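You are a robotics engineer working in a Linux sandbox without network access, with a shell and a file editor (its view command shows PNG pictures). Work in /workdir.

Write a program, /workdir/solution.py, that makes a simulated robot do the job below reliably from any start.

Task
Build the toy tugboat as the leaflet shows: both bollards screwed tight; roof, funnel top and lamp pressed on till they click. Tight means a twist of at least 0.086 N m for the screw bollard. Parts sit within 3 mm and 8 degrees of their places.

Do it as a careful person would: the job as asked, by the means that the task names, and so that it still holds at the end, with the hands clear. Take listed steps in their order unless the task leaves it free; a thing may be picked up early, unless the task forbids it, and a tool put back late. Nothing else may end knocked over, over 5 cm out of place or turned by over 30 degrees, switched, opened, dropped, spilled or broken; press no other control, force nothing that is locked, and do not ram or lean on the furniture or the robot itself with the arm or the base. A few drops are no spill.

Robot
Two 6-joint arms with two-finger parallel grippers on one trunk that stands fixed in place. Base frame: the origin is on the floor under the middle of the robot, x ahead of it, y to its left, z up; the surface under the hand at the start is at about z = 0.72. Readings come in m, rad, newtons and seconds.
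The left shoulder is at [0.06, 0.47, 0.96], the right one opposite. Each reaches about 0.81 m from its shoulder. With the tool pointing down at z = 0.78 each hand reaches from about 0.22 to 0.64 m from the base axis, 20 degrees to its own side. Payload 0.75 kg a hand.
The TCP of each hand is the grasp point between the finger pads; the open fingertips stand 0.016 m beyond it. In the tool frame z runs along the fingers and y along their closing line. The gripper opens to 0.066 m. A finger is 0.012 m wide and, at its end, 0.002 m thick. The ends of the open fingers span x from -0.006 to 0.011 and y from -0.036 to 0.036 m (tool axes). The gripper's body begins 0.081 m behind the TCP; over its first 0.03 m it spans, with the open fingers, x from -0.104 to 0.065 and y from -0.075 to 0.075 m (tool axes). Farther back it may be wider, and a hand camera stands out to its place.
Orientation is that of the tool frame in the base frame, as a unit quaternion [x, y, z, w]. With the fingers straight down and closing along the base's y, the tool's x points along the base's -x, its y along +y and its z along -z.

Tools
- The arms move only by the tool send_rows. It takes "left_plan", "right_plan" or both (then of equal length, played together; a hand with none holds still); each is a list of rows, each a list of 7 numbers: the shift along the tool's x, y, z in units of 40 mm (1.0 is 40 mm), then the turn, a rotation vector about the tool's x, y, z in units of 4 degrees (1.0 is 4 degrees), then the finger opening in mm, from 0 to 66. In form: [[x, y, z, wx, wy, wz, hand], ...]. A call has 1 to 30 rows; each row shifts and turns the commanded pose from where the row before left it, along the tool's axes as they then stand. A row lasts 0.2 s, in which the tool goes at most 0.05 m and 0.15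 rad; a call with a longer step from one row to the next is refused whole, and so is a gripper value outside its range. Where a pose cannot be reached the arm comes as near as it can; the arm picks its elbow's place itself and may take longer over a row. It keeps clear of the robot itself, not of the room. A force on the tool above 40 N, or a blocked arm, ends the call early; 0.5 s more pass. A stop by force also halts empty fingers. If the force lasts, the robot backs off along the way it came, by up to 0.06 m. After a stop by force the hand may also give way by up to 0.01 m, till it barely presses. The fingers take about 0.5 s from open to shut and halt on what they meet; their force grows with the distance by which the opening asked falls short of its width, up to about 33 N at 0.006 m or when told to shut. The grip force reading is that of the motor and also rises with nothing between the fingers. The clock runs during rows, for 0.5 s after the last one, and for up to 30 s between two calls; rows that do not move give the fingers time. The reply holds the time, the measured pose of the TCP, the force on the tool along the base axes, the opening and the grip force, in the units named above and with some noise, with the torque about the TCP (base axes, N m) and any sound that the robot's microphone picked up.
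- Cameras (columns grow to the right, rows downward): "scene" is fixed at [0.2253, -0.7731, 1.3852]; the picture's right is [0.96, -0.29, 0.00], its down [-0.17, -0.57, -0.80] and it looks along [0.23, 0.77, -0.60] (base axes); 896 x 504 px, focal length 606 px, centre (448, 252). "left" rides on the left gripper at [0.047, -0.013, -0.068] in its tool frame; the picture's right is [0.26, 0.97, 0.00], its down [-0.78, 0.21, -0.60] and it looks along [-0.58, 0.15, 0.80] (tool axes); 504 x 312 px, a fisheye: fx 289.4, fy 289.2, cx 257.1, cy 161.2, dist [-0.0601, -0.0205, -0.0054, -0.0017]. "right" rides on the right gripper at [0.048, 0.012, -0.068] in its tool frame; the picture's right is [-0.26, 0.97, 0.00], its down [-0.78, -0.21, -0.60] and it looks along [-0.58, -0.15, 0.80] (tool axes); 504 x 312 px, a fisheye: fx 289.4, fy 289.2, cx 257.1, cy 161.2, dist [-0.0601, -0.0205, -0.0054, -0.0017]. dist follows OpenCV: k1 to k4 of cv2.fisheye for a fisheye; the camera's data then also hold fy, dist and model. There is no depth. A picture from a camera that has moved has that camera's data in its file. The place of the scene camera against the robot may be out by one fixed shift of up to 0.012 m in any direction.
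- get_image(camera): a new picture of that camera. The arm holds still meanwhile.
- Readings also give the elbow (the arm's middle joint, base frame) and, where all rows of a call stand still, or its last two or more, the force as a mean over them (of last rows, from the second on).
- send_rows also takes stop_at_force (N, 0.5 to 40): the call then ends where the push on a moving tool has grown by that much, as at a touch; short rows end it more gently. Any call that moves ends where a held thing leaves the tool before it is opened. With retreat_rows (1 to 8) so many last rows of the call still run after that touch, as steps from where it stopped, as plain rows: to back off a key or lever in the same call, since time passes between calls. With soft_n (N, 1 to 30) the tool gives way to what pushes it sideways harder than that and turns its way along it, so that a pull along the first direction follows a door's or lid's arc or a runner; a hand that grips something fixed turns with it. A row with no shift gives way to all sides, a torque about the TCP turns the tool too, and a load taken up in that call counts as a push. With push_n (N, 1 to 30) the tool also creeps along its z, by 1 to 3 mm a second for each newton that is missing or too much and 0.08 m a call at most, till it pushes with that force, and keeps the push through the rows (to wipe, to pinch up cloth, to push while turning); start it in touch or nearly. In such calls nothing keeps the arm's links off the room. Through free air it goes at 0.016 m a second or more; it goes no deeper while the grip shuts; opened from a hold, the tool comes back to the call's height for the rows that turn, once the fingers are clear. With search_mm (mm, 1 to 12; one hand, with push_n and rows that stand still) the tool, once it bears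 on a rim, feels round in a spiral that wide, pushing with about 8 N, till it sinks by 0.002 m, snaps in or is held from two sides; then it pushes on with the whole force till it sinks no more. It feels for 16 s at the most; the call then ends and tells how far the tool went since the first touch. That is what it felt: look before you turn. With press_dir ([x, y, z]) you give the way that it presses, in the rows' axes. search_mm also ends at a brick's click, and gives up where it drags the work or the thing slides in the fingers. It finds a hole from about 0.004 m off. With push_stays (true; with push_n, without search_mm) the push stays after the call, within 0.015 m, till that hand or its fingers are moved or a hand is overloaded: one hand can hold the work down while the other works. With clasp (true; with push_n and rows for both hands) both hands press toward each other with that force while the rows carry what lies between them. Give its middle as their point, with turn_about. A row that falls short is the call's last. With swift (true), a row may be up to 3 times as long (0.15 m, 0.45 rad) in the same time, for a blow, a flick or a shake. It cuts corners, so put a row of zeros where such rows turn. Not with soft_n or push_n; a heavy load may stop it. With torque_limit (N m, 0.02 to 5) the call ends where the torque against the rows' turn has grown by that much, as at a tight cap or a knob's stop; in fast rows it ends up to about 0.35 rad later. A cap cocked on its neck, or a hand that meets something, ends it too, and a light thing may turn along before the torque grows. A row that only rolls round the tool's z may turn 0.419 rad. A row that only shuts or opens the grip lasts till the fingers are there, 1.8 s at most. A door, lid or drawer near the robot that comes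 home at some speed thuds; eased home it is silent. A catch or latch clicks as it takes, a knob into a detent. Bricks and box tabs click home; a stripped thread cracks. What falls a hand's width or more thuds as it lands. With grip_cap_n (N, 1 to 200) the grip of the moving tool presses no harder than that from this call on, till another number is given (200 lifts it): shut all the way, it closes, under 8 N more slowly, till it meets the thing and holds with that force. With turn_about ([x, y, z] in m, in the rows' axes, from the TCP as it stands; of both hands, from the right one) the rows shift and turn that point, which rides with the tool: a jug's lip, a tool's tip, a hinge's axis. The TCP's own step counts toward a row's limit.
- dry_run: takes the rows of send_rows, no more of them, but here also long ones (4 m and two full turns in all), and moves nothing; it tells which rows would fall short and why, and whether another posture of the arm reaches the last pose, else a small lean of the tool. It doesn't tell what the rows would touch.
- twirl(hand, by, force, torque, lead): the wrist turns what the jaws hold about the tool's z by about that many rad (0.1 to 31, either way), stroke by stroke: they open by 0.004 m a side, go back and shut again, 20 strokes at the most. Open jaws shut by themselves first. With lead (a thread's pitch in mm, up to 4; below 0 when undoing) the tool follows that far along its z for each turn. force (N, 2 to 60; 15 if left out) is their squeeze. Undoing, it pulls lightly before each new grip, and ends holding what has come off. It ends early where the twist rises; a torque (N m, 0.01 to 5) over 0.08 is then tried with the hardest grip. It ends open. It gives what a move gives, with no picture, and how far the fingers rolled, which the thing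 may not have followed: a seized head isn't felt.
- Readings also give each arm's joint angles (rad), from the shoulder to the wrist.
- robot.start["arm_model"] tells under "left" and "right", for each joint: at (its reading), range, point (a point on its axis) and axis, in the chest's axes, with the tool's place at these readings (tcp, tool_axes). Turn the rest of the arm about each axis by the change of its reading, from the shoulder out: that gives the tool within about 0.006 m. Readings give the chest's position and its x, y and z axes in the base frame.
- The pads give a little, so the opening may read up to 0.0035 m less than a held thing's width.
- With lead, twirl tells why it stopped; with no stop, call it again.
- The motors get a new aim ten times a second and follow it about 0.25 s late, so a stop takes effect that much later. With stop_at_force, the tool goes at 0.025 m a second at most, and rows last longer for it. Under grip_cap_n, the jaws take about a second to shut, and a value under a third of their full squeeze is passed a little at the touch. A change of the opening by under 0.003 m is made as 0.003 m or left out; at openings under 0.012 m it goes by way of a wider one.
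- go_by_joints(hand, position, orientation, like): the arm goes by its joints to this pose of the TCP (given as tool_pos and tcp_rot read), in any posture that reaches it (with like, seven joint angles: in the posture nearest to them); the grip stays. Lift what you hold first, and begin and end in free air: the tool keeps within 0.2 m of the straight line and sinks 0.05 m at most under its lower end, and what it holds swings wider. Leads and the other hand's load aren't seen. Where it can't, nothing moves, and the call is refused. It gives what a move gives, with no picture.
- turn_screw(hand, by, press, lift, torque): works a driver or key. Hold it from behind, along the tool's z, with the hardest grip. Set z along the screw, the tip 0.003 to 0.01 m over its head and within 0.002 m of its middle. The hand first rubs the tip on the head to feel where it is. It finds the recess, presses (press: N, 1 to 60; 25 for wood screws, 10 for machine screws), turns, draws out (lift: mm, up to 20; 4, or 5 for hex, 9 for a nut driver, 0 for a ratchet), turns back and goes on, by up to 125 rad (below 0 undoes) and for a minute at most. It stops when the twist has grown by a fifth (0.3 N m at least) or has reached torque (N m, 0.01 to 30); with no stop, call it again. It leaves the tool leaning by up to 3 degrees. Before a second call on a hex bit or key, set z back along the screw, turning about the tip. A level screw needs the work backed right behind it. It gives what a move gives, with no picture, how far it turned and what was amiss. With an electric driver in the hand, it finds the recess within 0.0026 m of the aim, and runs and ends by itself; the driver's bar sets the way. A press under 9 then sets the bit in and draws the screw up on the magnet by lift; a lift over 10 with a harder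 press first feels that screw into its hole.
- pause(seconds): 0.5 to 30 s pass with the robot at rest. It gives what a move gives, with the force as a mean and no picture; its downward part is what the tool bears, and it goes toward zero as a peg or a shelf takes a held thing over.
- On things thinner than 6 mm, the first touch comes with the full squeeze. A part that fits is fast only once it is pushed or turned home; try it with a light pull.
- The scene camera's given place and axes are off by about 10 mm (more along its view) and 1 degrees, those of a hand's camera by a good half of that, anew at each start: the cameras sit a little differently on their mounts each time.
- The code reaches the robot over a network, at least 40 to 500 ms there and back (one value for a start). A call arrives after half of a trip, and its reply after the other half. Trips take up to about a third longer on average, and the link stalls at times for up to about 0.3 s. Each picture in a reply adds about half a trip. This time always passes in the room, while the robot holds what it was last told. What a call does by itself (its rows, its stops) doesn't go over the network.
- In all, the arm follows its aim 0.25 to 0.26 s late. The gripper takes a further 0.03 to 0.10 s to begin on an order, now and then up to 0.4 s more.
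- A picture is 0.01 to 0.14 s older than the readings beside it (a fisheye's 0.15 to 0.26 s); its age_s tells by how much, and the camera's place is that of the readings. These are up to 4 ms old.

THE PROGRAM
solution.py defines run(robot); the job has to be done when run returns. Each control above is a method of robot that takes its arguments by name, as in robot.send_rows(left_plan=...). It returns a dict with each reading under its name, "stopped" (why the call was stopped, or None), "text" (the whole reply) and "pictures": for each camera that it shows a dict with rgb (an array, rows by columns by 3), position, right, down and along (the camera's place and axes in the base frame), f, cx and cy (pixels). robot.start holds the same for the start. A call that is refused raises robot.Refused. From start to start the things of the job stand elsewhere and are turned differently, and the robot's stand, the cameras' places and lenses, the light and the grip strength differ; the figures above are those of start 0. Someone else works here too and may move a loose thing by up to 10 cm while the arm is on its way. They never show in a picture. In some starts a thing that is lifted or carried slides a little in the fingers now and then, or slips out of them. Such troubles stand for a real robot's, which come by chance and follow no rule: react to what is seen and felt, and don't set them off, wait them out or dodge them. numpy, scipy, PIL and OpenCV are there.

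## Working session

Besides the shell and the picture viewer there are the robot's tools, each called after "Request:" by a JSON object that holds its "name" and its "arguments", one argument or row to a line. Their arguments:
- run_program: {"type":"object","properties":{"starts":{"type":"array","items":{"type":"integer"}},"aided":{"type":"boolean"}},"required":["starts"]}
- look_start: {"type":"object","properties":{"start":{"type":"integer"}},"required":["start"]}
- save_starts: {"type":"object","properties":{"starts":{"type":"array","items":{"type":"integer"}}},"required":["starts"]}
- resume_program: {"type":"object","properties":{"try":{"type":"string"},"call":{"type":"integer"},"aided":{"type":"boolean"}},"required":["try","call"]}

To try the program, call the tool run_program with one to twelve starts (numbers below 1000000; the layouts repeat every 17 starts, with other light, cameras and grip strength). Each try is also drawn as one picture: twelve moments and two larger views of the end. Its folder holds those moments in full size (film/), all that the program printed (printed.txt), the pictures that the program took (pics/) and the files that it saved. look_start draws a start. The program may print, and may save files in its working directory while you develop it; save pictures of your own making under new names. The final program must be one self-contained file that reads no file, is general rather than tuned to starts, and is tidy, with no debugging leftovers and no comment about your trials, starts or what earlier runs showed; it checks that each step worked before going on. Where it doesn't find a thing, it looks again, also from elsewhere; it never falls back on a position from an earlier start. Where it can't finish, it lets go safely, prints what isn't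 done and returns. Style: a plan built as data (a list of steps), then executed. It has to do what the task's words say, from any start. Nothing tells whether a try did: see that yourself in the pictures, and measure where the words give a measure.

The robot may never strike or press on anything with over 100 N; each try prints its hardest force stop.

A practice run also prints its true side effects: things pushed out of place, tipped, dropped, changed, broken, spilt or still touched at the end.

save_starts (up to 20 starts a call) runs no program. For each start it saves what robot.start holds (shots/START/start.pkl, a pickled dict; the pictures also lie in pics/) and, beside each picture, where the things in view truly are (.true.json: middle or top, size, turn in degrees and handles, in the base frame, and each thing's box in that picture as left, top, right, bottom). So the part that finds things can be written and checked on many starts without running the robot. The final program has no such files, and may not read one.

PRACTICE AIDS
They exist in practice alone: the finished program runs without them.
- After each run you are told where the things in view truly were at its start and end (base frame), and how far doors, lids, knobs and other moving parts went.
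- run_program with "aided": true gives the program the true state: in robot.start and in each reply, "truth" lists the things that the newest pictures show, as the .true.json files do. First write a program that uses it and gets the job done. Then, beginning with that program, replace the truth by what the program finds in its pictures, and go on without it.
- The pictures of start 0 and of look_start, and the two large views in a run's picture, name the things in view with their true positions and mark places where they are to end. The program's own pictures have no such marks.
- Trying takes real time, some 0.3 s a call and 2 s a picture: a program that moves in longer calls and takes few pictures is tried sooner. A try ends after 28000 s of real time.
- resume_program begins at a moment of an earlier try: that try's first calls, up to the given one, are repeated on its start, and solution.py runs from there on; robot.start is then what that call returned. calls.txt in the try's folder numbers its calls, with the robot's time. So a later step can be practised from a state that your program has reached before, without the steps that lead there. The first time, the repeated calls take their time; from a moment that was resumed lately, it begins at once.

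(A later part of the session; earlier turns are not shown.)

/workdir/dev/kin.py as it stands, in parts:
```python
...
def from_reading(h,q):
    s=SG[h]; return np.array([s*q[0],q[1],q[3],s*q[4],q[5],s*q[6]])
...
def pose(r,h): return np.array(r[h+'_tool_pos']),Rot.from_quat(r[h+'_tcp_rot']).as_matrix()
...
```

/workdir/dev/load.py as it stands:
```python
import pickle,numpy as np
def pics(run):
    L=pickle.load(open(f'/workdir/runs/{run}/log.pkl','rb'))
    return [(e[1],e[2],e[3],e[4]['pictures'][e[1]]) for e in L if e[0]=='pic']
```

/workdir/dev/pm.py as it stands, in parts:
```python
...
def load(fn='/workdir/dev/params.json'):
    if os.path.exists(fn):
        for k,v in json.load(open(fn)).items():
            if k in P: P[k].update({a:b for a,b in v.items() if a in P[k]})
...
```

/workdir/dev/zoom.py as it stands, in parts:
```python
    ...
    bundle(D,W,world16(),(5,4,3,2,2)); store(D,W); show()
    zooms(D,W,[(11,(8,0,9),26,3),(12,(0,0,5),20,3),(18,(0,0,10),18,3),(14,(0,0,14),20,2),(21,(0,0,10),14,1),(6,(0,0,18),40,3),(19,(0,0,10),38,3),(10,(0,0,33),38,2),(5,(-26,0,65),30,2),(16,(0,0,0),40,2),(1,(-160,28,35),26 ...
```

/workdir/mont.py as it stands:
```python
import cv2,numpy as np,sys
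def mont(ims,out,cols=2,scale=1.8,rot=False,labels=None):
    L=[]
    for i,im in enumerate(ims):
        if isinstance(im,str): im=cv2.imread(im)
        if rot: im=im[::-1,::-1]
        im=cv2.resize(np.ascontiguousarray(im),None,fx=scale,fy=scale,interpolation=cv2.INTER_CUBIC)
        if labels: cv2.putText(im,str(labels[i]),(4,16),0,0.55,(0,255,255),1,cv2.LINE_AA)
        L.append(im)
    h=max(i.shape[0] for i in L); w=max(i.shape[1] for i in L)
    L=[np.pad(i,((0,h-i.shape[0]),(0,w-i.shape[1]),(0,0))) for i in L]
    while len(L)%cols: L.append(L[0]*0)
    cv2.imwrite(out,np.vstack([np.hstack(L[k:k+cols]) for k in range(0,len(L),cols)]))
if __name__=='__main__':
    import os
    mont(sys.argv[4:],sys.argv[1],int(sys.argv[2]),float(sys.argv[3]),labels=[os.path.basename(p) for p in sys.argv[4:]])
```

View /workdir/start0/pics/000_scene.png

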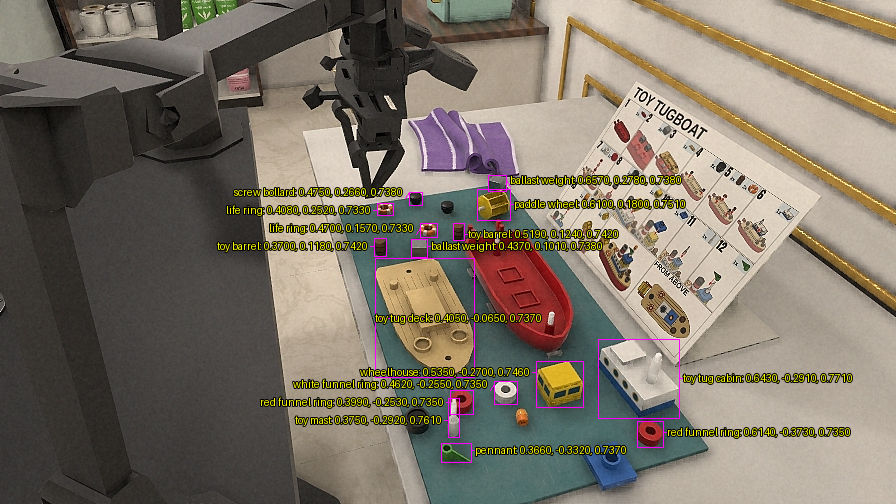

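```bash
cd /workdir; python -c "
from mont import mont
P='runs/005_start16/pics/'
mont([P+x for x in ['005_right.png','013_right.png','020_right.png','022_right.png','027_left.png','043_left.png']],'v/a.png',2,1.8)
mont([P+x for x in ['051_right.png','054_right.png','057_right.png','060_right.png','064_right.png','067_right.png','070_right.png','073_right.png','076_right.png']],'v/b.png',3,1.3,rot=True)
"
```

```text
(no output)
```

View /workdir/v/a.png

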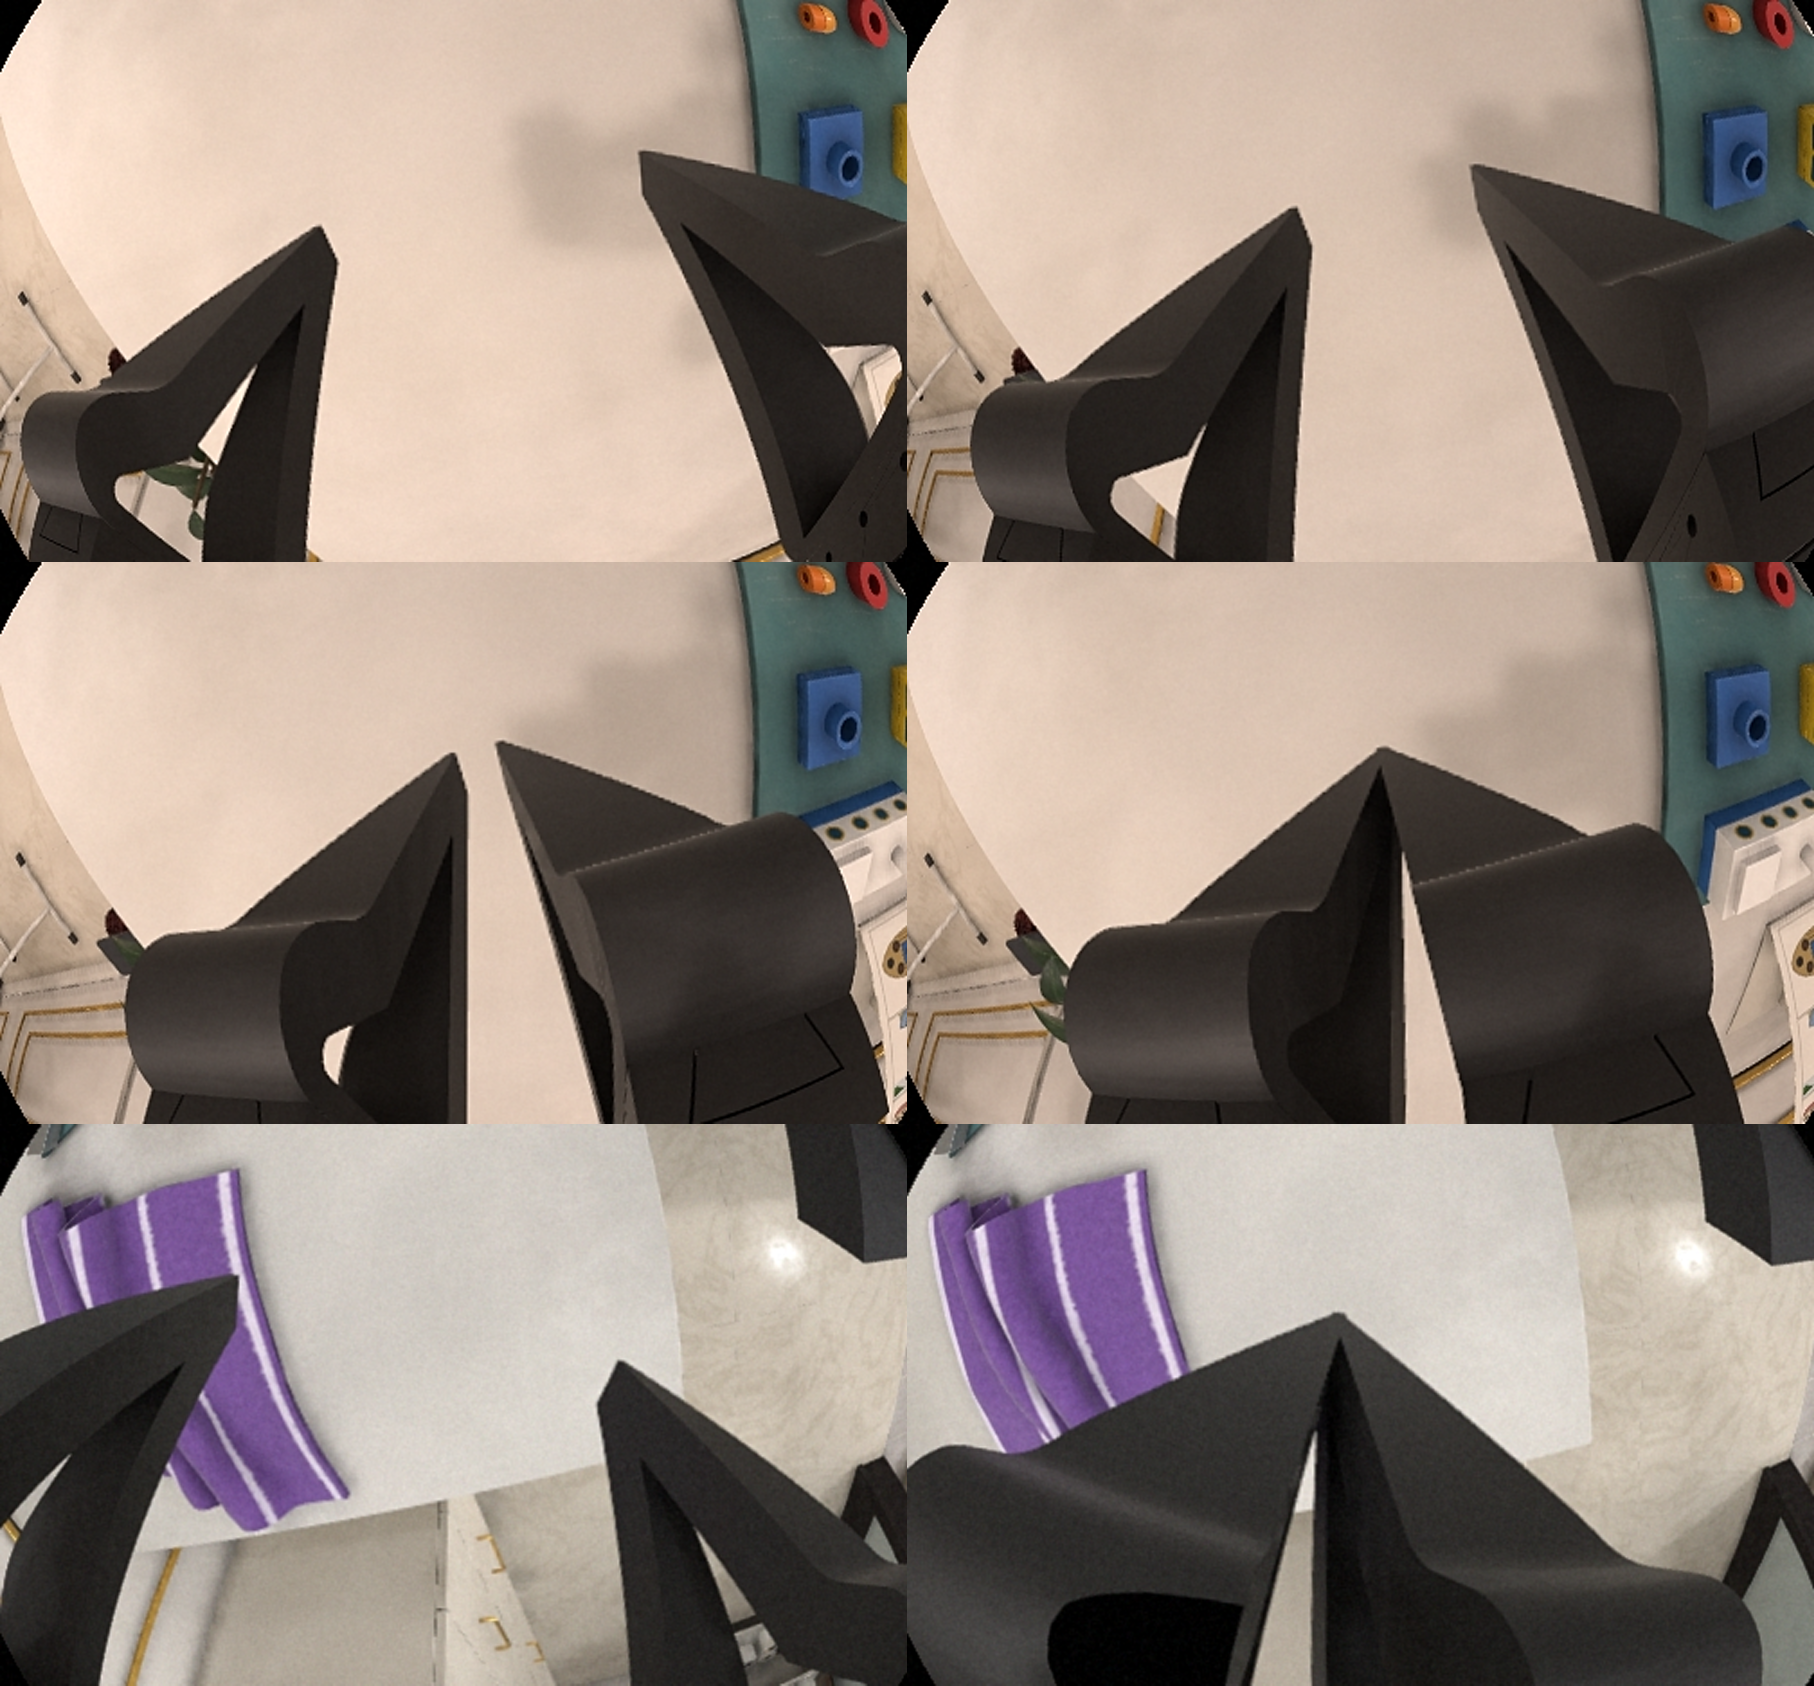

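View /workdir/v/b.png

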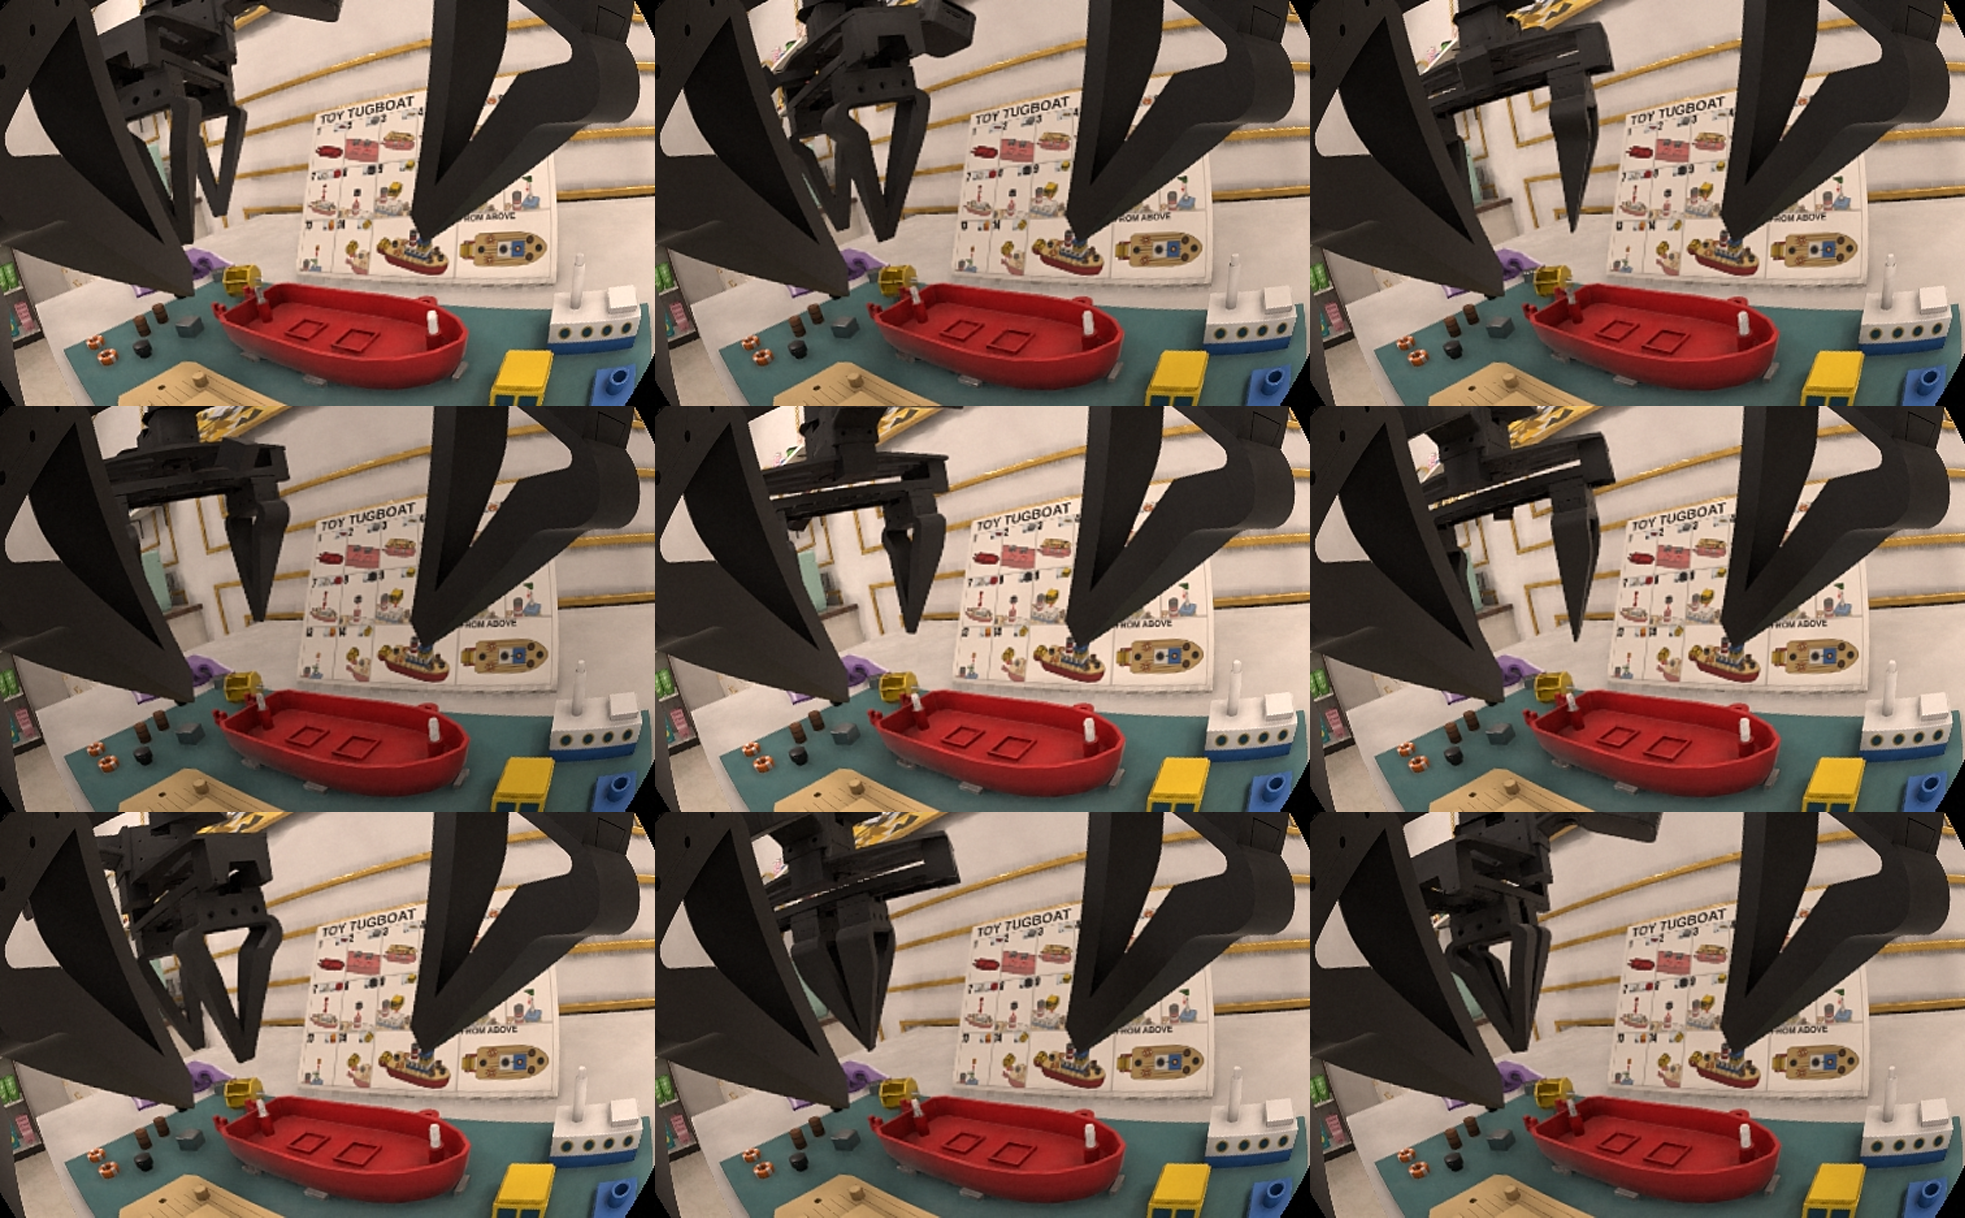

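```bash
cd /workdir/dev; cat > t5.py <<'E'
from load import *; import kin
np.set_printoptions(linewidth=200,suppress=True)
L=pickle.load(open('../runs/005_start16/log.pkl','rb'))
for e in L:
    if e[0]=='step':
        tag,h,p,R,r=e; pm,Rm=kin.pose(r,h); q=kin.from_reading(h,r[h+'_joint angles']); qc=kin.ik(h,p,R); qm=kin.ik(h,pm,Rm)
        print(r['clock'],(p*1000).round(1),((pm-p)*1000).round(1),((q-qc)*1000).round(1),((qm-qc)*1000).round(1),r[h+'_force'])
print(L[-1][4]['text'] if L[-1][0]!='pic' else '')
E
python t5.py
```

```text
108.5 [510.5 -20.  870. ] [-3.8  1.2 -1.2] [ 4.2  0.4  1.3  8.8  6.8 -9.3] [ 3.5 -1.9  6.1  7.6  3.2 -9.2] [-4.0, -2.8, -0.2]
109.5 [511. -20. 870.] [-3.8  1.6 -1. ] [ 2.8  2.4 -1.9  8.5  7.  -8.6] [ 3.9 -0.5  2.8  7.4  5.1 -8.7] [-3.9, -4.6, -0.3]
110.6 [511.5 -20.  870. ] [-4.1  1.7 -0.9] [ 3.5  0.4  1.9  8.3  5.1 -7.9] [ 4.4 -1.4  4.1  7.2  4.6 -8.1] [-3.8, -2.7, 0.4]
111.7 [512. -20. 870.] [-4.4  1.7 -0.9] [ 4.1 -1.6  5.7  8.   4.3 -7.2] [ 4.9 -2.8  6.7  6.7  3.2 -5.6] [-3.4, -2.8, 0.0]
112.8 [512.5 -20.  870. ] [-3.9  2.5 -1.1] [ 4.7  3.4 -4.5  7.8  8.5 -6.5] [ 5.3  2.6 -2.8  6.5  7.5 -5.1] [-4.1, -5.3, 0.0]
113.8 [513. -20. 870.] [-4.3  2.5 -1.1] [ 5.3  3.4 -2.6  7.6  6.6 -5.8] [ 5.8  0.9  0.3  6.3  6.  -4.6] [-3.3, -3.3, 0.1]
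114.9 [513.5 -20.  870. ] [-4.3  2.6 -1.3] [ 5.9  4.4 -3.7  7.3  7.8 -4.1] [ 5.9  1.5 -0.1  6.3  5.8 -4.4] [-4.6, -4.0, -0.2]
116.0 [514. -20. 870.] [-4.6  2.5 -1.3] [ 6.6  2.4  0.2  7.1  5.9 -4.5] [ 6.1 -0.2  3.   6.2  4.3 -4.1] [-4.4, -4.7, 0.4]
117.1 [513.5 -20.  870. ] [-3.9  2.5 -1.2] [ 3.9  4.4 -5.7  7.3  7.8 -5.1] [ 5.3  2.6 -2.6  6.5  7.2 -5.1] [-4.3, -3.6, -0.4]
118.1 [513. -20. 870.] [-3.1  2.4 -1. ] [ 3.3  6.4 -9.6  7.6  9.6 -5.8] [ 4.3  5.2 -8.1  6.5 10.  -4.2] [-4.4, -4.2, -0.6]
119.2 [512.5 -20.  870. ] [-2.5  2.4 -1. ] [  2.7   8.4 -13.5   7.8  11.5  -6.5] [  3.5   7.6 -12.8   6.8  12.3  -5. ] [-2.3, -2.4, 0.0]
120.3 [512. -20. 870.] [-1.6  2.9 -1.5] [  2.1  10.4 -17.3   8.    8.3  -7.2] [  2.9   9.1 -13.    7.4   6.6  -5.9] [1.8, 2.0, 0.7]
121.3 [511.5 -20.  870. ] [-1.1  2.7 -1.8] [  1.5  12.4 -19.1   8.3  10.1  -7.9] [  2.1  10.5 -14.7   7.8   6.9  -6.9] [1.7, 3.0, 0.1]
122.4 [511. -20. 870.] [-0.7  2.6 -2. ] [  0.8  14.4 -22.9   8.5  12.   -7.6] [  1.4  11.9 -16.6   8.    7.4  -7.6] [2.0, 2.5, 0.3]
123.5 [510.5 -20.  870. ] [-0.8  1.9 -3.8] [  0.2  16.4 -19.7   8.8  11.8  -8.3] [  0.8  14.5 -16.6   7.9   9.2  -8.2] [2.9, 2.2, 0.0]
124.5 [510. -20. 870.] [-0.4  1.8 -4.2] [ -0.4  18.3 -21.4   9.   11.5  -9. ] [  0.2  16.  -18.1   8.1   9.2  -8.9] [2.5, 3.8, 1.2]
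125.7 [509.5 -20.  870. ] [-0.7  0.7 -7.2] [ -1.   20.3 -16.1   7.2   8.3  -9.7] [ -0.5  17.5 -11.9   7.6   6.   -6.8] [3.4, 3.4, 0.3]
126.9 [509. -20. 870.] [-0.4  0.3 -7.9] [ -1.6  22.2 -18.8   7.5  10.1  -8.4] [ -1.7  19.5 -13.7   8.9   7.7  -8.4] [2.6, 2.9, 1.0]
128.0 [508.5 -20.  870. ] [-0.   0.3 -7.9] [ -2.3  24.1 -20.5   7.7  11.8  -9.1] [ -2.2  21.  -16.7   9.1   9.1  -9. ] [3.5, 3.5, 1.6]
129.1 [508. -20. 870.] [ 0.4  0.3 -8. ] [ -2.9  26.  -24.1   8.   11.6  -9.8] [ -2.7  22.6 -19.4   9.3  10.2  -9.5] [4.0, 3.1, 0.4]
130.1 [507.5 -20.  870. ] [ -0.2  -0.6 -11.3] [ -3.5  25.9 -16.8   8.2  10.3  -8.5] [ -2.3  25.  -14.1   6.6   7.9  -7.5] [4.4, 4.1, -0.4]
131.2 [507. -20. 870.] [  0.2  -0.6 -11.3] [ -4.1  27.8 -19.4   8.5  10.   -9.2] [ -2.8  26.5 -16.9   6.8   9.3  -8.1] [3.9, 4.2, 0.4]
132.2 [508. -20. 870.] [ -0.9  -0.6 -11.2] [ -2.9  24.  -12.1   8.    6.6  -7.8] [-1.4 22.3 -9.1  6.2  5.8 -6.5] [3.4, 3.6, -0.4]
133.3 [509. -20. 870.] [ -2.   -0.6 -11.1] [-1.6 20.2 -4.8  7.5  5.1 -6.4] [-0.  18.  -1.2  5.7  2.2 -5. ] [-0.1, 0.1, -1.1]
134.4 [510. -20. 870.] [ -3.4  -1.3 -11. ] [-0.4 16.3  2.6  7.   3.5 -5. ] [ 0.3 13.3  6.6  7.2  2.7 -5.1] [-1.1, -1.3, -0.7]
135.5 [511. -20. 870.] [-3.8 -0.7 -9.1] [ 0.8 12.4  3.1  6.5  5.  -3.6] [ 1.8 10.5  5.8  5.8  4.4 -3.1] [-2.8, -3.8, 0.1]
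136.5 [512. -20. 870.] [-3.2  0.8 -4.2] [ 2.1  8.4 -3.3  6.   8.3 -2.2] [ 2.7  5.5  0.9  6.3  5.2 -3.2] [-3.3, -4.3, -0.9]
137.6 [513. -20. 870.] [-3.4  1.4 -2. ] [ 3.3  4.4 -3.6  5.6  9.6 -0.8] [ 4.1  3.4 -1.9  4.5  8.2  0.7] [-4.4, -3.6, 0.2]
138.7 [514. -20. 870.] [-4.3  1.5 -1.8] [4.6 0.4 4.2 5.1 5.9 0.5] [ 5.3 -0.1  4.   4.1  5.7  2. ] [-3.2, -3.1, -0.5]
139.8 [515. -20. 870.] [-4.3  2.7 -1. ] [ 5.8  5.2 -5.8  4.6  9.1  1.9] [ 6.4  1.5 -1.2  4.8  6.7  3. ] [-4.6, -4.0, 1.0]
140.9 [515.  -19.5 870. ] [-4.2  2.2 -0.8] [ 5.2  3.2 -1.9  4.9  7.2  1.2] [ 5.6 -0.3  1.6  5.1  5.8  2.1] [-4.1, -3.5, -0.6]
141.9 [515. -19. 870.] [-3.8  1.9 -1.1] [ 4.5  3.1 -2.9  5.1  7.3  0.5] [4.8 0.4 1.4 5.4 5.4 1.2] [-5.0, -4.6, -0.2]
143.0 [515.  -18.5 870. ] [-3.5  1.5 -0.9] [ 3.9  3.  -0.9  5.3  7.4 -0.2] [ 3.9 -0.2  1.8  5.8  5.5  0.2] [-3.4, -3.6, 0.5]
144.1 [515. -18. 870.] [-3.2  1.3 -0.4] [ 3.3  3.9 -5.8  5.6 12.4 -0.9] [ 3.7  2.7 -6.   4.6 13.   0.3] [-4.3, -4.0, 0.1]
145.2 [515.  -17.5 870. ] [-2.8  1.1 -0.7] [ 2.7  5.8 -8.8  5.8 11.5 -1.6] [ 2.9  3.8 -7.1  4.9 13.  -0.5] [-5.8, -4.2, -0.1]
146.2 [515. -17. 870.] [-2.4  0.9 -0.9] [ 2.1  6.7 -9.7  6.1 11.5 -2.3] [ 2.2  4.8 -8.4  5.2 13.3 -1.3] [-3.7, -4.3, -0.1]
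147.3 [515.  -16.5 870. ] [-2.3  0.5 -1. ] [ 1.4  4.5 -7.5  6.3  9.5 -2.9] [ 1.2  0.7  0.3  6.8  6.  -2.8] [-3.6, -4.4, -0.1]
148.4 [515. -16. 870.] [-2.2  0.1 -0.9] [ 0.8  2.3 -3.4  6.5  9.5 -3.6] [ 0.6 -0.6  2.6  7.   5.1 -3.4] [-3.4, -5.0, -0.6]
149.5 [515.  -16.5 870. ] [-2.1  0.7 -0.8] [ 1.4  6.5 -8.5  6.3 11.5 -2.9] [ 1.2  2.3 -3.4  6.8  8.2 -2.7] [-4.1, -4.0, -0.2]
150.6 [515. -17. 870.] [-2.   1.3 -0.7] [  2.1   8.7 -12.7   6.1  13.5  -2.3] [ 1.8  5.3 -9.4  6.5 11.3 -2. ] [-2.3, -1.5, 0.6]
151.6 [515.  -17.5 870. ] [-2.   1.8 -0.8] [  2.7  10.8 -16.8   5.8  13.5  -1.6] [  2.4   7.5 -13.3   6.3  13.   -1.3] [-1.2, -2.2, -0.1]
152.7 [515. -18. 870.] [-1.5  2.7 -0.7] [  3.3  12.9 -20.8   5.6  13.4  -0.9] [  3.4   9.4 -16.5   4.2  10.6   0.2] [0.9, 1.8, 0.4]
153.7 [515.  -18.5 870. ] [-1.4  3.2 -1. ] [  3.9  15.  -23.9   5.3  14.4  -0.2] [  3.9  12.2 -20.8   4.   12.1   0.8] [1.6, 2.4, 1.5]
154.8 [515. -19. 870.] [-1.5  3.6 -1.2] [  4.5  17.1 -27.9   5.1  16.3   0.5] [  4.7  13.4 -22.5   3.4  12.4   3.6] [2.8, 2.4, 0.3]
155.8 [515.  -19.5 870. ] [-1.4  4.1 -1.3] [  5.2  19.2 -31.9   4.9  18.2   1.2] [  5.2  15.9 -27.1   3.2  14.5   4.1] [1.2, 2.2, 0.7]
156.9 [515. -20. 870.] [-2.   4.  -3.9] [  5.8  21.2 -26.8   4.6  14.1   1.9] [  5.2  18.9 -24.8   5.3  13.1   1.6] [1.5, 2.8, 0.8]
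158.0 [515.  -20.5 870. ] [-2.   4.3 -4. ] [  5.4  23.3 -30.8   4.4  16.    2.6] [  5.5  20.1 -26.9   5.1  13.9   2.1] [2.8, 2.5, 0.2]
159.1 [515. -21. 870.] [-2.7  4.  -6.9] [  6.   25.3 -23.7   4.1  12.8   3.3] [  6.4  20.8 -19.    3.6   7.9   3.3] [4.1, 4.1, 0.7]
160.2 [515.  -21.5 870. ] [-3.1  3.9 -8.3] [  6.7  25.3 -22.5   3.9  11.7   2. ] [  6.9  24.5 -22.3   3.1  11.9   4. ] [4.4, 3.8, -0.3]
161.2 [515. -22. 870.] [-3.   4.3 -8.3] [  7.3  27.3 -26.4   5.6  13.5   2.7] [  7.3  26.5 -26.2   2.9  13.8   4.4] [4.1, 3.8, -0.3]
162.3 [515.  -22.5 870. ] [-3.   4.6 -8.4] [  7.9  29.3 -30.2   5.4  15.4   3.4] [  7.6  27.7 -28.2   2.8  14.6   4.8] [2.5, 3.0, -0.8]
163.5 [515. -23. 870.] [ -3.4   3.6 -11.1] [  6.5  31.3 -25.    5.2  13.2   1.1] [  6.6  26.5 -17.2   4.2   7.1   2.2] [3.6, 4.8, 0.8]
164.5 [515. -22. 870.] [ -3.7   2.  -12.1] [  5.3  27.3 -14.4   5.6   7.5  -0.3] [ 4.4 23.5 -8.9  6.7  5.4 -0.8] [0.6, 1.6, -0.5]
165.6 [515. -21. 870.] [ -4.1   0.6 -12. ] [ 4.  21.3 -6.7  6.1  7.8 -1.7] [ 3.6 18.8 -0.7  5.8  4.6 -1.4] [-1.5, -1.1, -1.2]
166.7 [515. -20. 870.] [-3.5  0.4 -9.1] [ 2.8 17.2 -7.8  6.6 11.1 -3.1] [ 2.2 15.3 -3.3  7.5  8.  -3.2] [-2.5, -2.0, 0.0]
167.7 [515. -19. 870.] [-1.7  0.6 -3.3] [  1.5  15.1 -18.9   7.1  17.3  -4.5] [-0.   9.5 -9.6  9.2 11.1 -6.6] [-3.4, -4.6, -0.8]
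168.8 [515. -18. 870.] [-1.4  0.3 -2. ] [  0.3  10.9 -13.8   7.6  15.4  -5.9] [ -0.8   8.6 -12.3   9.5  14.6  -7.4] [-3.8, -3.3, 0.9]
169.8 [515. -17. 870.] [-0.6 -0.   0. ] [ -0.9   6.7 -14.7   8.1  15.5  -6.3] [ -1.5   5.3 -11.8   7.8  13.6  -5.7] [-5.6, -4.4, -0.3]
171.0 [515. -16. 870.] [-0.3 -0.3 -0.3] [ -2.2   7.3 -15.4   8.5  16.5  -7.6] [ -2.3   5.6 -11.3   8.   12.9  -6.5] [-4.5, -4.1, -0.5]
172.0 [515. -15. 870.] [ 0.4 -1.3 -0.8] [ -3.4   8.  -13.9   9.   13.4  -9. ] [ -4.    7.6 -14.2   7.5  16.3  -8. ] [-3.9, -3.7, -0.8]
173.1 [515.  -15.  870.5] [ 0.4 -1.2 -1.3] [ -3.4   8.3 -13.9   7.   12.1  -9. ] [ -3.8   8.4 -14.    7.4  15.3  -7.9] [-3.8, -5.0, -0.2]
174.2 [515. -15. 871.] [ 0.3 -1.3 -1.3] [ -3.4   8.6 -14.8   7.   14.7  -9. ] [ -3.8   7.5 -12.3   7.4  14.5  -7.9] [-4.9, -4.0, 0.2]
175.3 [515.  -15.  871.5] [ 0.3 -1.  -1.7] [ -3.4  11.  -13.8   7.   15.3  -9. ] [ -3.5   9.1 -14.1   7.3  14.7  -7.4] [-4.0, -4.6, -0.8]
176.4 [515. -15. 872.] [ 0.1 -1.1 -1.9] [ -3.4  11.3 -16.8   7.   17.   -9. ] [ -3.4   7.9 -11.    7.2  12.8  -7.3] [-3.6, -4.3, -0.5]
177.4 [515.  -15.  872.5] [ 0.1 -1.  -2.3] [ -3.4  11.6 -15.7   7.   15.6  -9. ] [ -3.2   8.6 -11.1   7.2  12.2  -7.2] [-3.6, -4.0, -1.2]
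178.4 [515. -15. 873.] [ 0.1 -0.9 -2.7] [ -3.4  11.9 -14.6   7.   14.2  -9. ] [ -3.1   9.3 -11.1   7.1  11.5  -7. ] [-2.9, -3.6, 0.4]
179.5 [515.  -15.  873.5] [-0.1 -0.8 -3.1] [ -3.4  12.2 -14.6   7.   12.8  -9. ] [-2.7  9.1 -9.3  7.   9.9 -6.6] [-3.1, -3.5, -0.8]
180.6 [515. -15. 874.] [-0.4 -1.  -3.1] [ -3.4  12.5 -15.5   7.   16.4  -9. ] [-2.9  9.  -9.5  7.9 12.  -7. ] [-3.2, -3.3, -1.5]
181.7 [515.  -15.  873.5] [-0.3 -0.9 -2.4] [ -3.4  12.2 -16.6   7.   17.8  -9. ] [ -2.9   9.4 -12.7   7.9  14.8  -7. ] [-0.9, -0.8, -0.6]
183.0 [515. -15. 873.] [-0.  -0.4 -1.6] [ -3.4  11.9 -19.6   7.   16.2  -9. ] [ -2.4  10.4 -17.    6.8  16.2  -6.2] [0.1, -0.9, -0.9]
184.1 [515.  -15.  872.5] [ 0.3 -0.3 -1.2] [ -1.4  11.6 -20.7   7.   15.6  -9. ] [ -3.    9.  -14.9   8.3  13.1  -7.2] [-1.1, -1.5, 0.7]
185.2 [515. -15. 872.] [ 0.3 -0.2 -0.8] [ -1.4  11.3 -21.8   7.   17.   -9. ] [ -2.9   9.2 -16.6   8.2  14.6  -7.1] [-1.4, -0.7, 0.1]
186.2 [515.  -15.  871.5] [ 0.3 -0.2 -0.3] [ -1.4  13.  -22.8   7.   18.3  -9. ] [ -2.9   8.9 -17.7   8.2  16.   -7.1] [-3.5, -3.5, 0.0]
187.3 [515. -15. 871.] [0.5 0.1 0.3] [ -1.4  12.6 -23.8   7.   17.7  -7. ] [ -2.5   8.6 -18.8   7.3  15.5  -6.4] [-1.5, -1.6, 0.8]
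188.4 [515.  -15.  870.5] [0.6 0.5 0.7] [ -1.4  12.3 -24.9   7.   18.1  -7. ] [ -2.1  10.6 -24.1   7.1  18.7  -6. ] [-1.2, -2.6, -0.4]
189.4 [515. -15. 870.] [1.2 1.2 1.5] [ -1.4  12.  -25.9   7.   13.4  -7. ] [ -1.9   8.4 -20.9   6.7  11.3  -6.5] [1.9, 1.7, 1.2]
190.5 [515.  -15.  869.5] [1.1 1.1 1.7] [ -1.4  11.6 -24.9   7.   14.8  -7. ] [ -2.1   9.5 -24.1   7.7  15.2  -7. ] [0.9, 0.9, 0.3]
191.6 [515. -15. 869.] [1.3 1.4 2.1] [ -1.4  11.3 -25.9   7.   13.1  -7. ] [ -1.8   9.3 -24.7   6.7  14.2  -6.4] [1.2, 2.1, 1.9]
192.7 [515.  -15.  868.5] [1.5 1.4 1.9] [ -1.4  10.9 -26.9   7.   14.5  -7. ] [ -2.   10.3 -26.    6.8  14.5  -6.6] [0.5, 1.2, 1.3]
193.8 [515. -15. 868.] [1.  1.1 1.2] [ -1.4  10.6 -22.9   7.   13.8  -7. ] [ -2.    9.2 -22.    7.6  13.3  -6.9] [0.6, 0.4, 1.3]
195.0 [515.  -15.  867.5] [0.9 1.  1.5] [ -1.4  10.2 -23.9   7.   15.2  -7. ] [ -2.    8.5 -21.6   7.5  14.   -6. ] [-2.0, -2.7, 0.3]
196.1 [515. -15. 867.] [1.2 1.4 1.9] [ -1.4   9.9 -24.9   7.   13.5  -7. ] [ -1.6   8.9 -23.2   6.7  13.1  -6.3] [0.9, 0.0, 0.8]
197.2 [515. -15. 868.] [0.7 0.8 0.3] [ -1.4  12.6 -22.9   7.   13.8  -7. ] [ -2.    7.5 -15.6   7.5   9.1  -6.1] [-1.6, -2.0, 0.2]
198.3 [515. -15. 869.] [ 0.6  0.8 -0.8] [ -1.4  13.3 -20.9   7.   13.1  -7. ] [ -1.5  10.8 -18.9   6.1  11.6  -5.2] [-1.7, -1.6, 0.7]
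199.4 [515. -15. 870.] [ 0.4  0.6 -2. ] [ -1.4  14.  -18.9   7.   10.4  -7. ] [ -1.7  11.9 -17.4   7.   10.8  -5.7] [-2.3, -2.2, 0.1]
200.6 [515. -15. 871.] [ 0.3  0.6 -3.1] [ -1.4  14.6 -16.8   7.    9.7  -7. ] [ -1.6  12.2 -14.3   7.    7.4  -5.5] [-0.5, -0.4, -0.1]
201.7 [515. -15. 872.] [-0.   0.4 -4.3] [ -1.4  15.3 -14.8   7.    8.   -7. ] [ -1.8  12.8 -11.9   7.9   6.2  -5.9] [-0.9, 0.1, -0.2]
202.8 [515. -15. 873.] [-0.5 -0.1 -5.5] [ -1.4  15.9 -12.6   7.    9.2  -7. ] [-1.4 12.  -7.   6.5  4.6 -5.2] [-1.6, -1.5, -0.1]
203.9 [515. -15. 874.] [-0.8 -0.6 -6.6] [ -1.4  16.5 -12.5   7.    9.4  -7. ] [-1.6 14.4 -8.8  6.6  8.7 -7.3] [-3.1, -2.6, -0.9]
205.0 [515. -15. 875.] [-0.8 -0.5 -7.5] [ -1.4  17.2 -10.3   7.    6.6  -7. ] [-1.5 15.4 -7.7  6.5  6.6 -7.1] [-0.5, -0.4, -1.0]
clock: 246.0
left_tool_pos: [0.2997, 0.3995, 1.0019]
left_tcp_rot: [0.002, 1.0, -0.004, 0.001]
left_force: [0.1, -0.6, -0.4]
left_mean force: [-0.09, -0.24, -0.07]
left_ft_torque: [0.0, -0.02, 0.0]
left_opening: 0.0659
left_grip_force: 0.0
left_joint angles: [0.281, -0.342, 0.0, 2.117, 0.007, 1.365, 0.274]
left_elbow: [0.0171, 0.4821, 1.2629]
right_tool_pos: [0.4487, -0.3946, 0.7605]
right_tcp_rot: [-0.088, 0.996, 0.009, -0.005]
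right_force: [2.4, 0.3, -0.2]
right_mean force: [1.58, 0.53, -1.61]
right_ft_torque: [0.02, -0.01, 0.01]
right_opening: 0.0
right_grip_force: 0.1
right_joint angles: [0.182, 0.531, 0.0, 1.906, 0.03, 0.716, -0.016]
right_elbow: [0.26, -0.4327, 1.189]
right joints allow a turn about the tool's z of: [2.967, -2.967]
chest position: [0.0001, -0.0001, 0.9598]
chest axes: [[1.0, 0.0, 0.0], [0.0, 1.0, 0.0], [0.0, 0.0, 1.0]]
stops so far: 1, the hardest at 41 N
```

```bash
cd /workdir/dev; cat > t5.py <<'E'
from load import *; import kin, cv2
np.set_printoptions(linewidth=200,suppress=True)
L=pickle.load(open('../runs/005_start16/log.pkl','rb'))
Q=[];C=[];M=[];E=[]
for e in L:
    if e[0]=='step':
        tag,h,p,R,r=e; pm,Rm=kin.pose(r,h); q=kin.from_reading(h,r[h+'_joint angles']); qc=kin.ik(h,p,R); qm=kin.ik(h,pm,Rm)
        Q.append(q);C.append(qc);M.append(qm); E.append(np.r_[kin.fk(h,q)[0]-pm,kin.Rot.from_matrix(kin.fk(h,q)[1]@Rm.T).as_rotvec()])
Q,C,M,E=map(np.array,(Q,C,M,E)); print(Q[0],E.mean(0)*1000,E.std(0)*1000)
def plot(series,W=900,H=260,title=''):
    im=np.full((H,W,3),255,np.uint8); a=np.array(series); lo,hi=a.min(),a.max()
    for s,c in zip(a,[(0,0,0),(0,0,255),(255,0,0),(0,160,0)]):
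        pts=np.c_[np.linspace(5,W-5,len(s)),H-10-(s-lo)/(hi-lo)*(H-30)].astype(np.int32); cv2.polylines(im,[pts],False,c,1,cv2.LINE_AA)
        for p in pts: cv2.circle(im,tuple(p),2,c,-1)
    cv2.putText(im,f'{title} range {(hi-lo)*1000:.1f}',(5,14),0,0.5,(0,0,0)); return im
ims=[plot([C[:,j],Q[:,j],M[:,j]],title=f'q{j+1}') for j in range(6)]
cv2.imwrite('../v/a.png',np.vstack([np.hstack(ims[k:k+2]) for k in (0,2,4)]))
E
python t5.py
```

```text
[ 0.789  0.895  0.822  0.009  1.084 -0.01 ] [ 0.14301605  0.15708856 -0.43011608 -0.56905824  0.49812246  0.73621985] [0.29968788 0.30231087 0.42527779 1.15538688 1.03860807 0.99770294]
```

View /workdir/v/a.png

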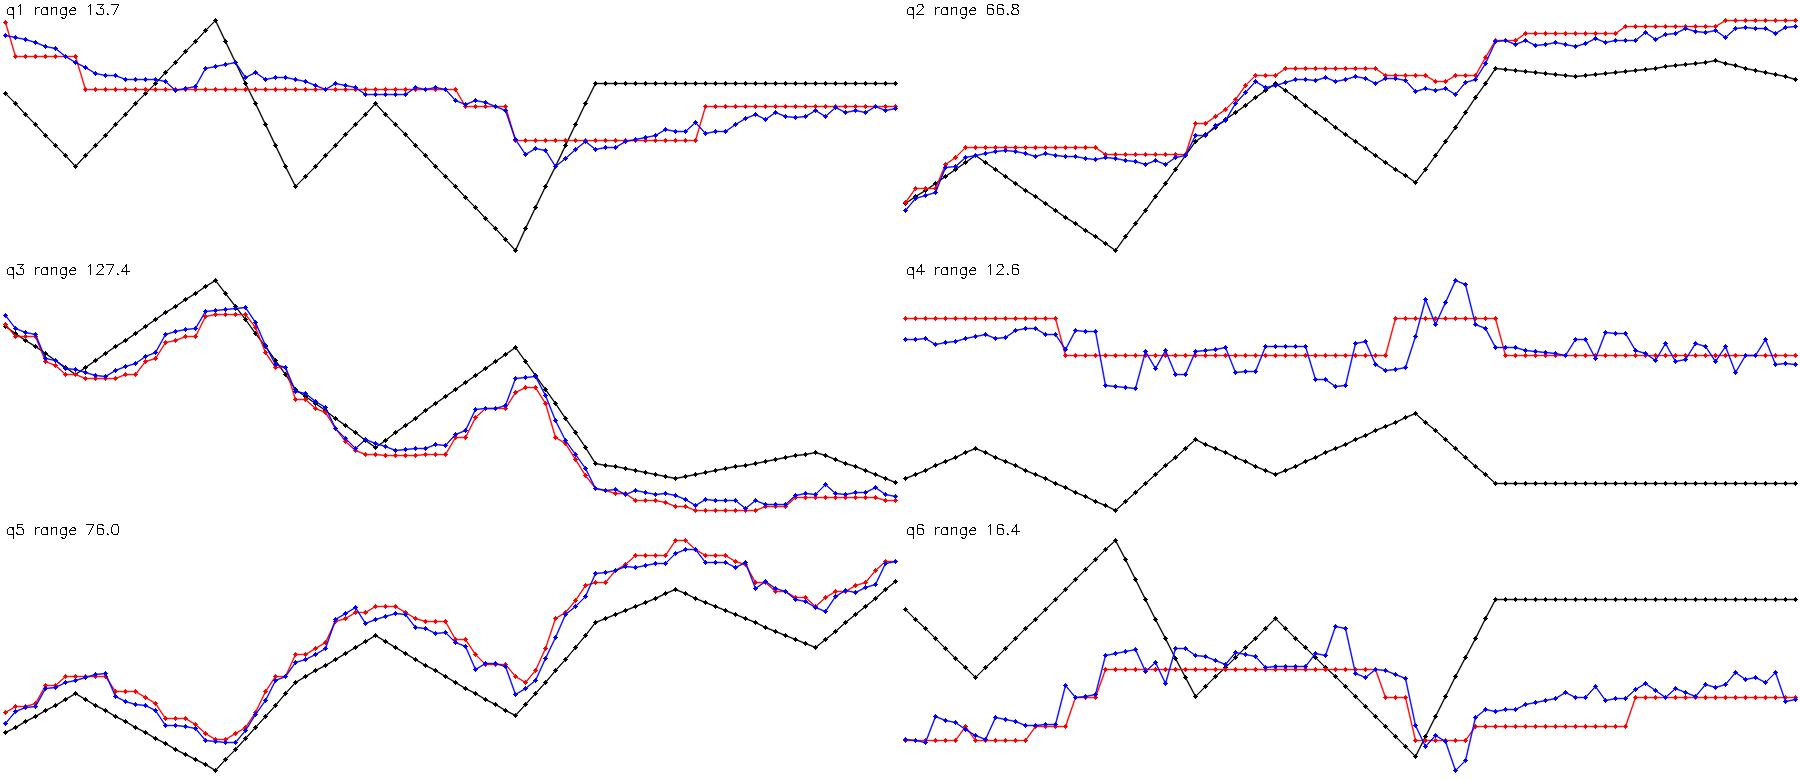

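```bash
cd /workdir/dev; cat > t6.py <<'E'
from load import *; import cv2,sys; sys.path.insert(0,'..'); from mont import mont
P=[p for p in pics('005_start16') if p[1]=='finger']
for i,p in enumerate(P): print(i,p[0],p[2][p[0]+'_opening'],p[3]['f'],p[3]['fy'],p[3]['cx'],p[3]['cy'],p[3]['dist'])
def show(i,out):
    rgb=P[i][3]['rgb'].astype(np.float32); im=(255*np.clip(rgb/110,0,1)**0.9*0.75+rgb*0.25).astype(np.uint8)[:,:,::-1]
    s=4; im=cv2.resize(im[70:].copy(),None,fx=s,fy=s,interpolation=cv2.INTER_CUBIC)
    for u in range(0,504,20):
        cv2.putText(im,str(u),(u*s-8,12),0,0.4,(0,0,255))
        for v in range(80,312,20): cv2.drawMarker(im,(int(u*s+1.5),int((v-70)*s+1.5)),(0,0,255),cv2.MARKER_CROSS,5)
    for v in range(80,312,20): cv2.putText(im,str(v),(4,(v-70)*s),0,0.4,(0,0,255))
    return im
cv2.imwrite('../v/a.png',np.vstack([show(0,0),show(6,0)]))
E
python t6.py
```

```text
0 right 0.0659 289.4 289.2 257.1 161.2 [-0.0601 -0.0205 -0.0054 -0.0017]
1 right 0.055 289.4 289.2 257.1 161.2 [-0.0601 -0.0205 -0.0054 -0.0017]
2 right 0.0449 289.4 289.2 257.1 161.2 [-0.0601 -0.0205 -0.0054 -0.0017]
3 right 0.0351 289.4 289.2 257.1 161.2 [-0.0601 -0.0205 -0.0054 -0.0017]
4 right 0.025 289.4 289.2 257.1 161.2 [-0.0601 -0.0205 -0.0054 -0.0017]
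5 right 0.0149 289.4 289.2 257.1 161.2 [-0.0601 -0.0205 -0.0054 -0.0017]
6 right 0.008 289.4 289.2 257.1 161.2 [-0.0601 -0.0205 -0.0054 -0.0017]
7 right 0.0 289.4 289.2 257.1 161.2 [-0.0601 -0.0205 -0.0054 -0.0017]
8 right 0.0655 289.4 289.2 257.1 161.2 [-0.0601 -0.0205 -0.0054 -0.0017]
9 left 0.0659 289.4 289.2 257.1 161.2 [-0.0601 -0.0205 -0.0054 -0.0017]
10 left 0.055 289.4 289.2 257.1 161.2 [-0.0601 -0.0205 -0.0054 -0.0017]
11 left 0.0449 289.4 289.2 257.1 161.2 [-0.0601 -0.0205 -0.0054 -0.0017]
12 left 0.0351 289.4 289.2 257.1 161.2 [-0.0601 -0.0205 -0.0054 -0.0017]
13 left 0.025 289.4 289.2 257.1 161.2 [-0.0601 -0.0205 -0.0054 -0.0017]
14 left 0.0149 289.4 289.2 257.1 161.2 [-0.0601 -0.0205 -0.0054 -0.0017]
15 left 0.008 289.4 289.2 257.1 161.2 [-0.0601 -0.0205 -0.0054 -0.0017]
16 left 0.0 289.4 289.2 257.1 161.2 [-0.0601 -0.0205 -0.0054 -0.0017]
17 left 0.0655 289.4 289.2 257.1 161.2 [-0.0601 -0.0205 -0.0054 -0.0017]
```

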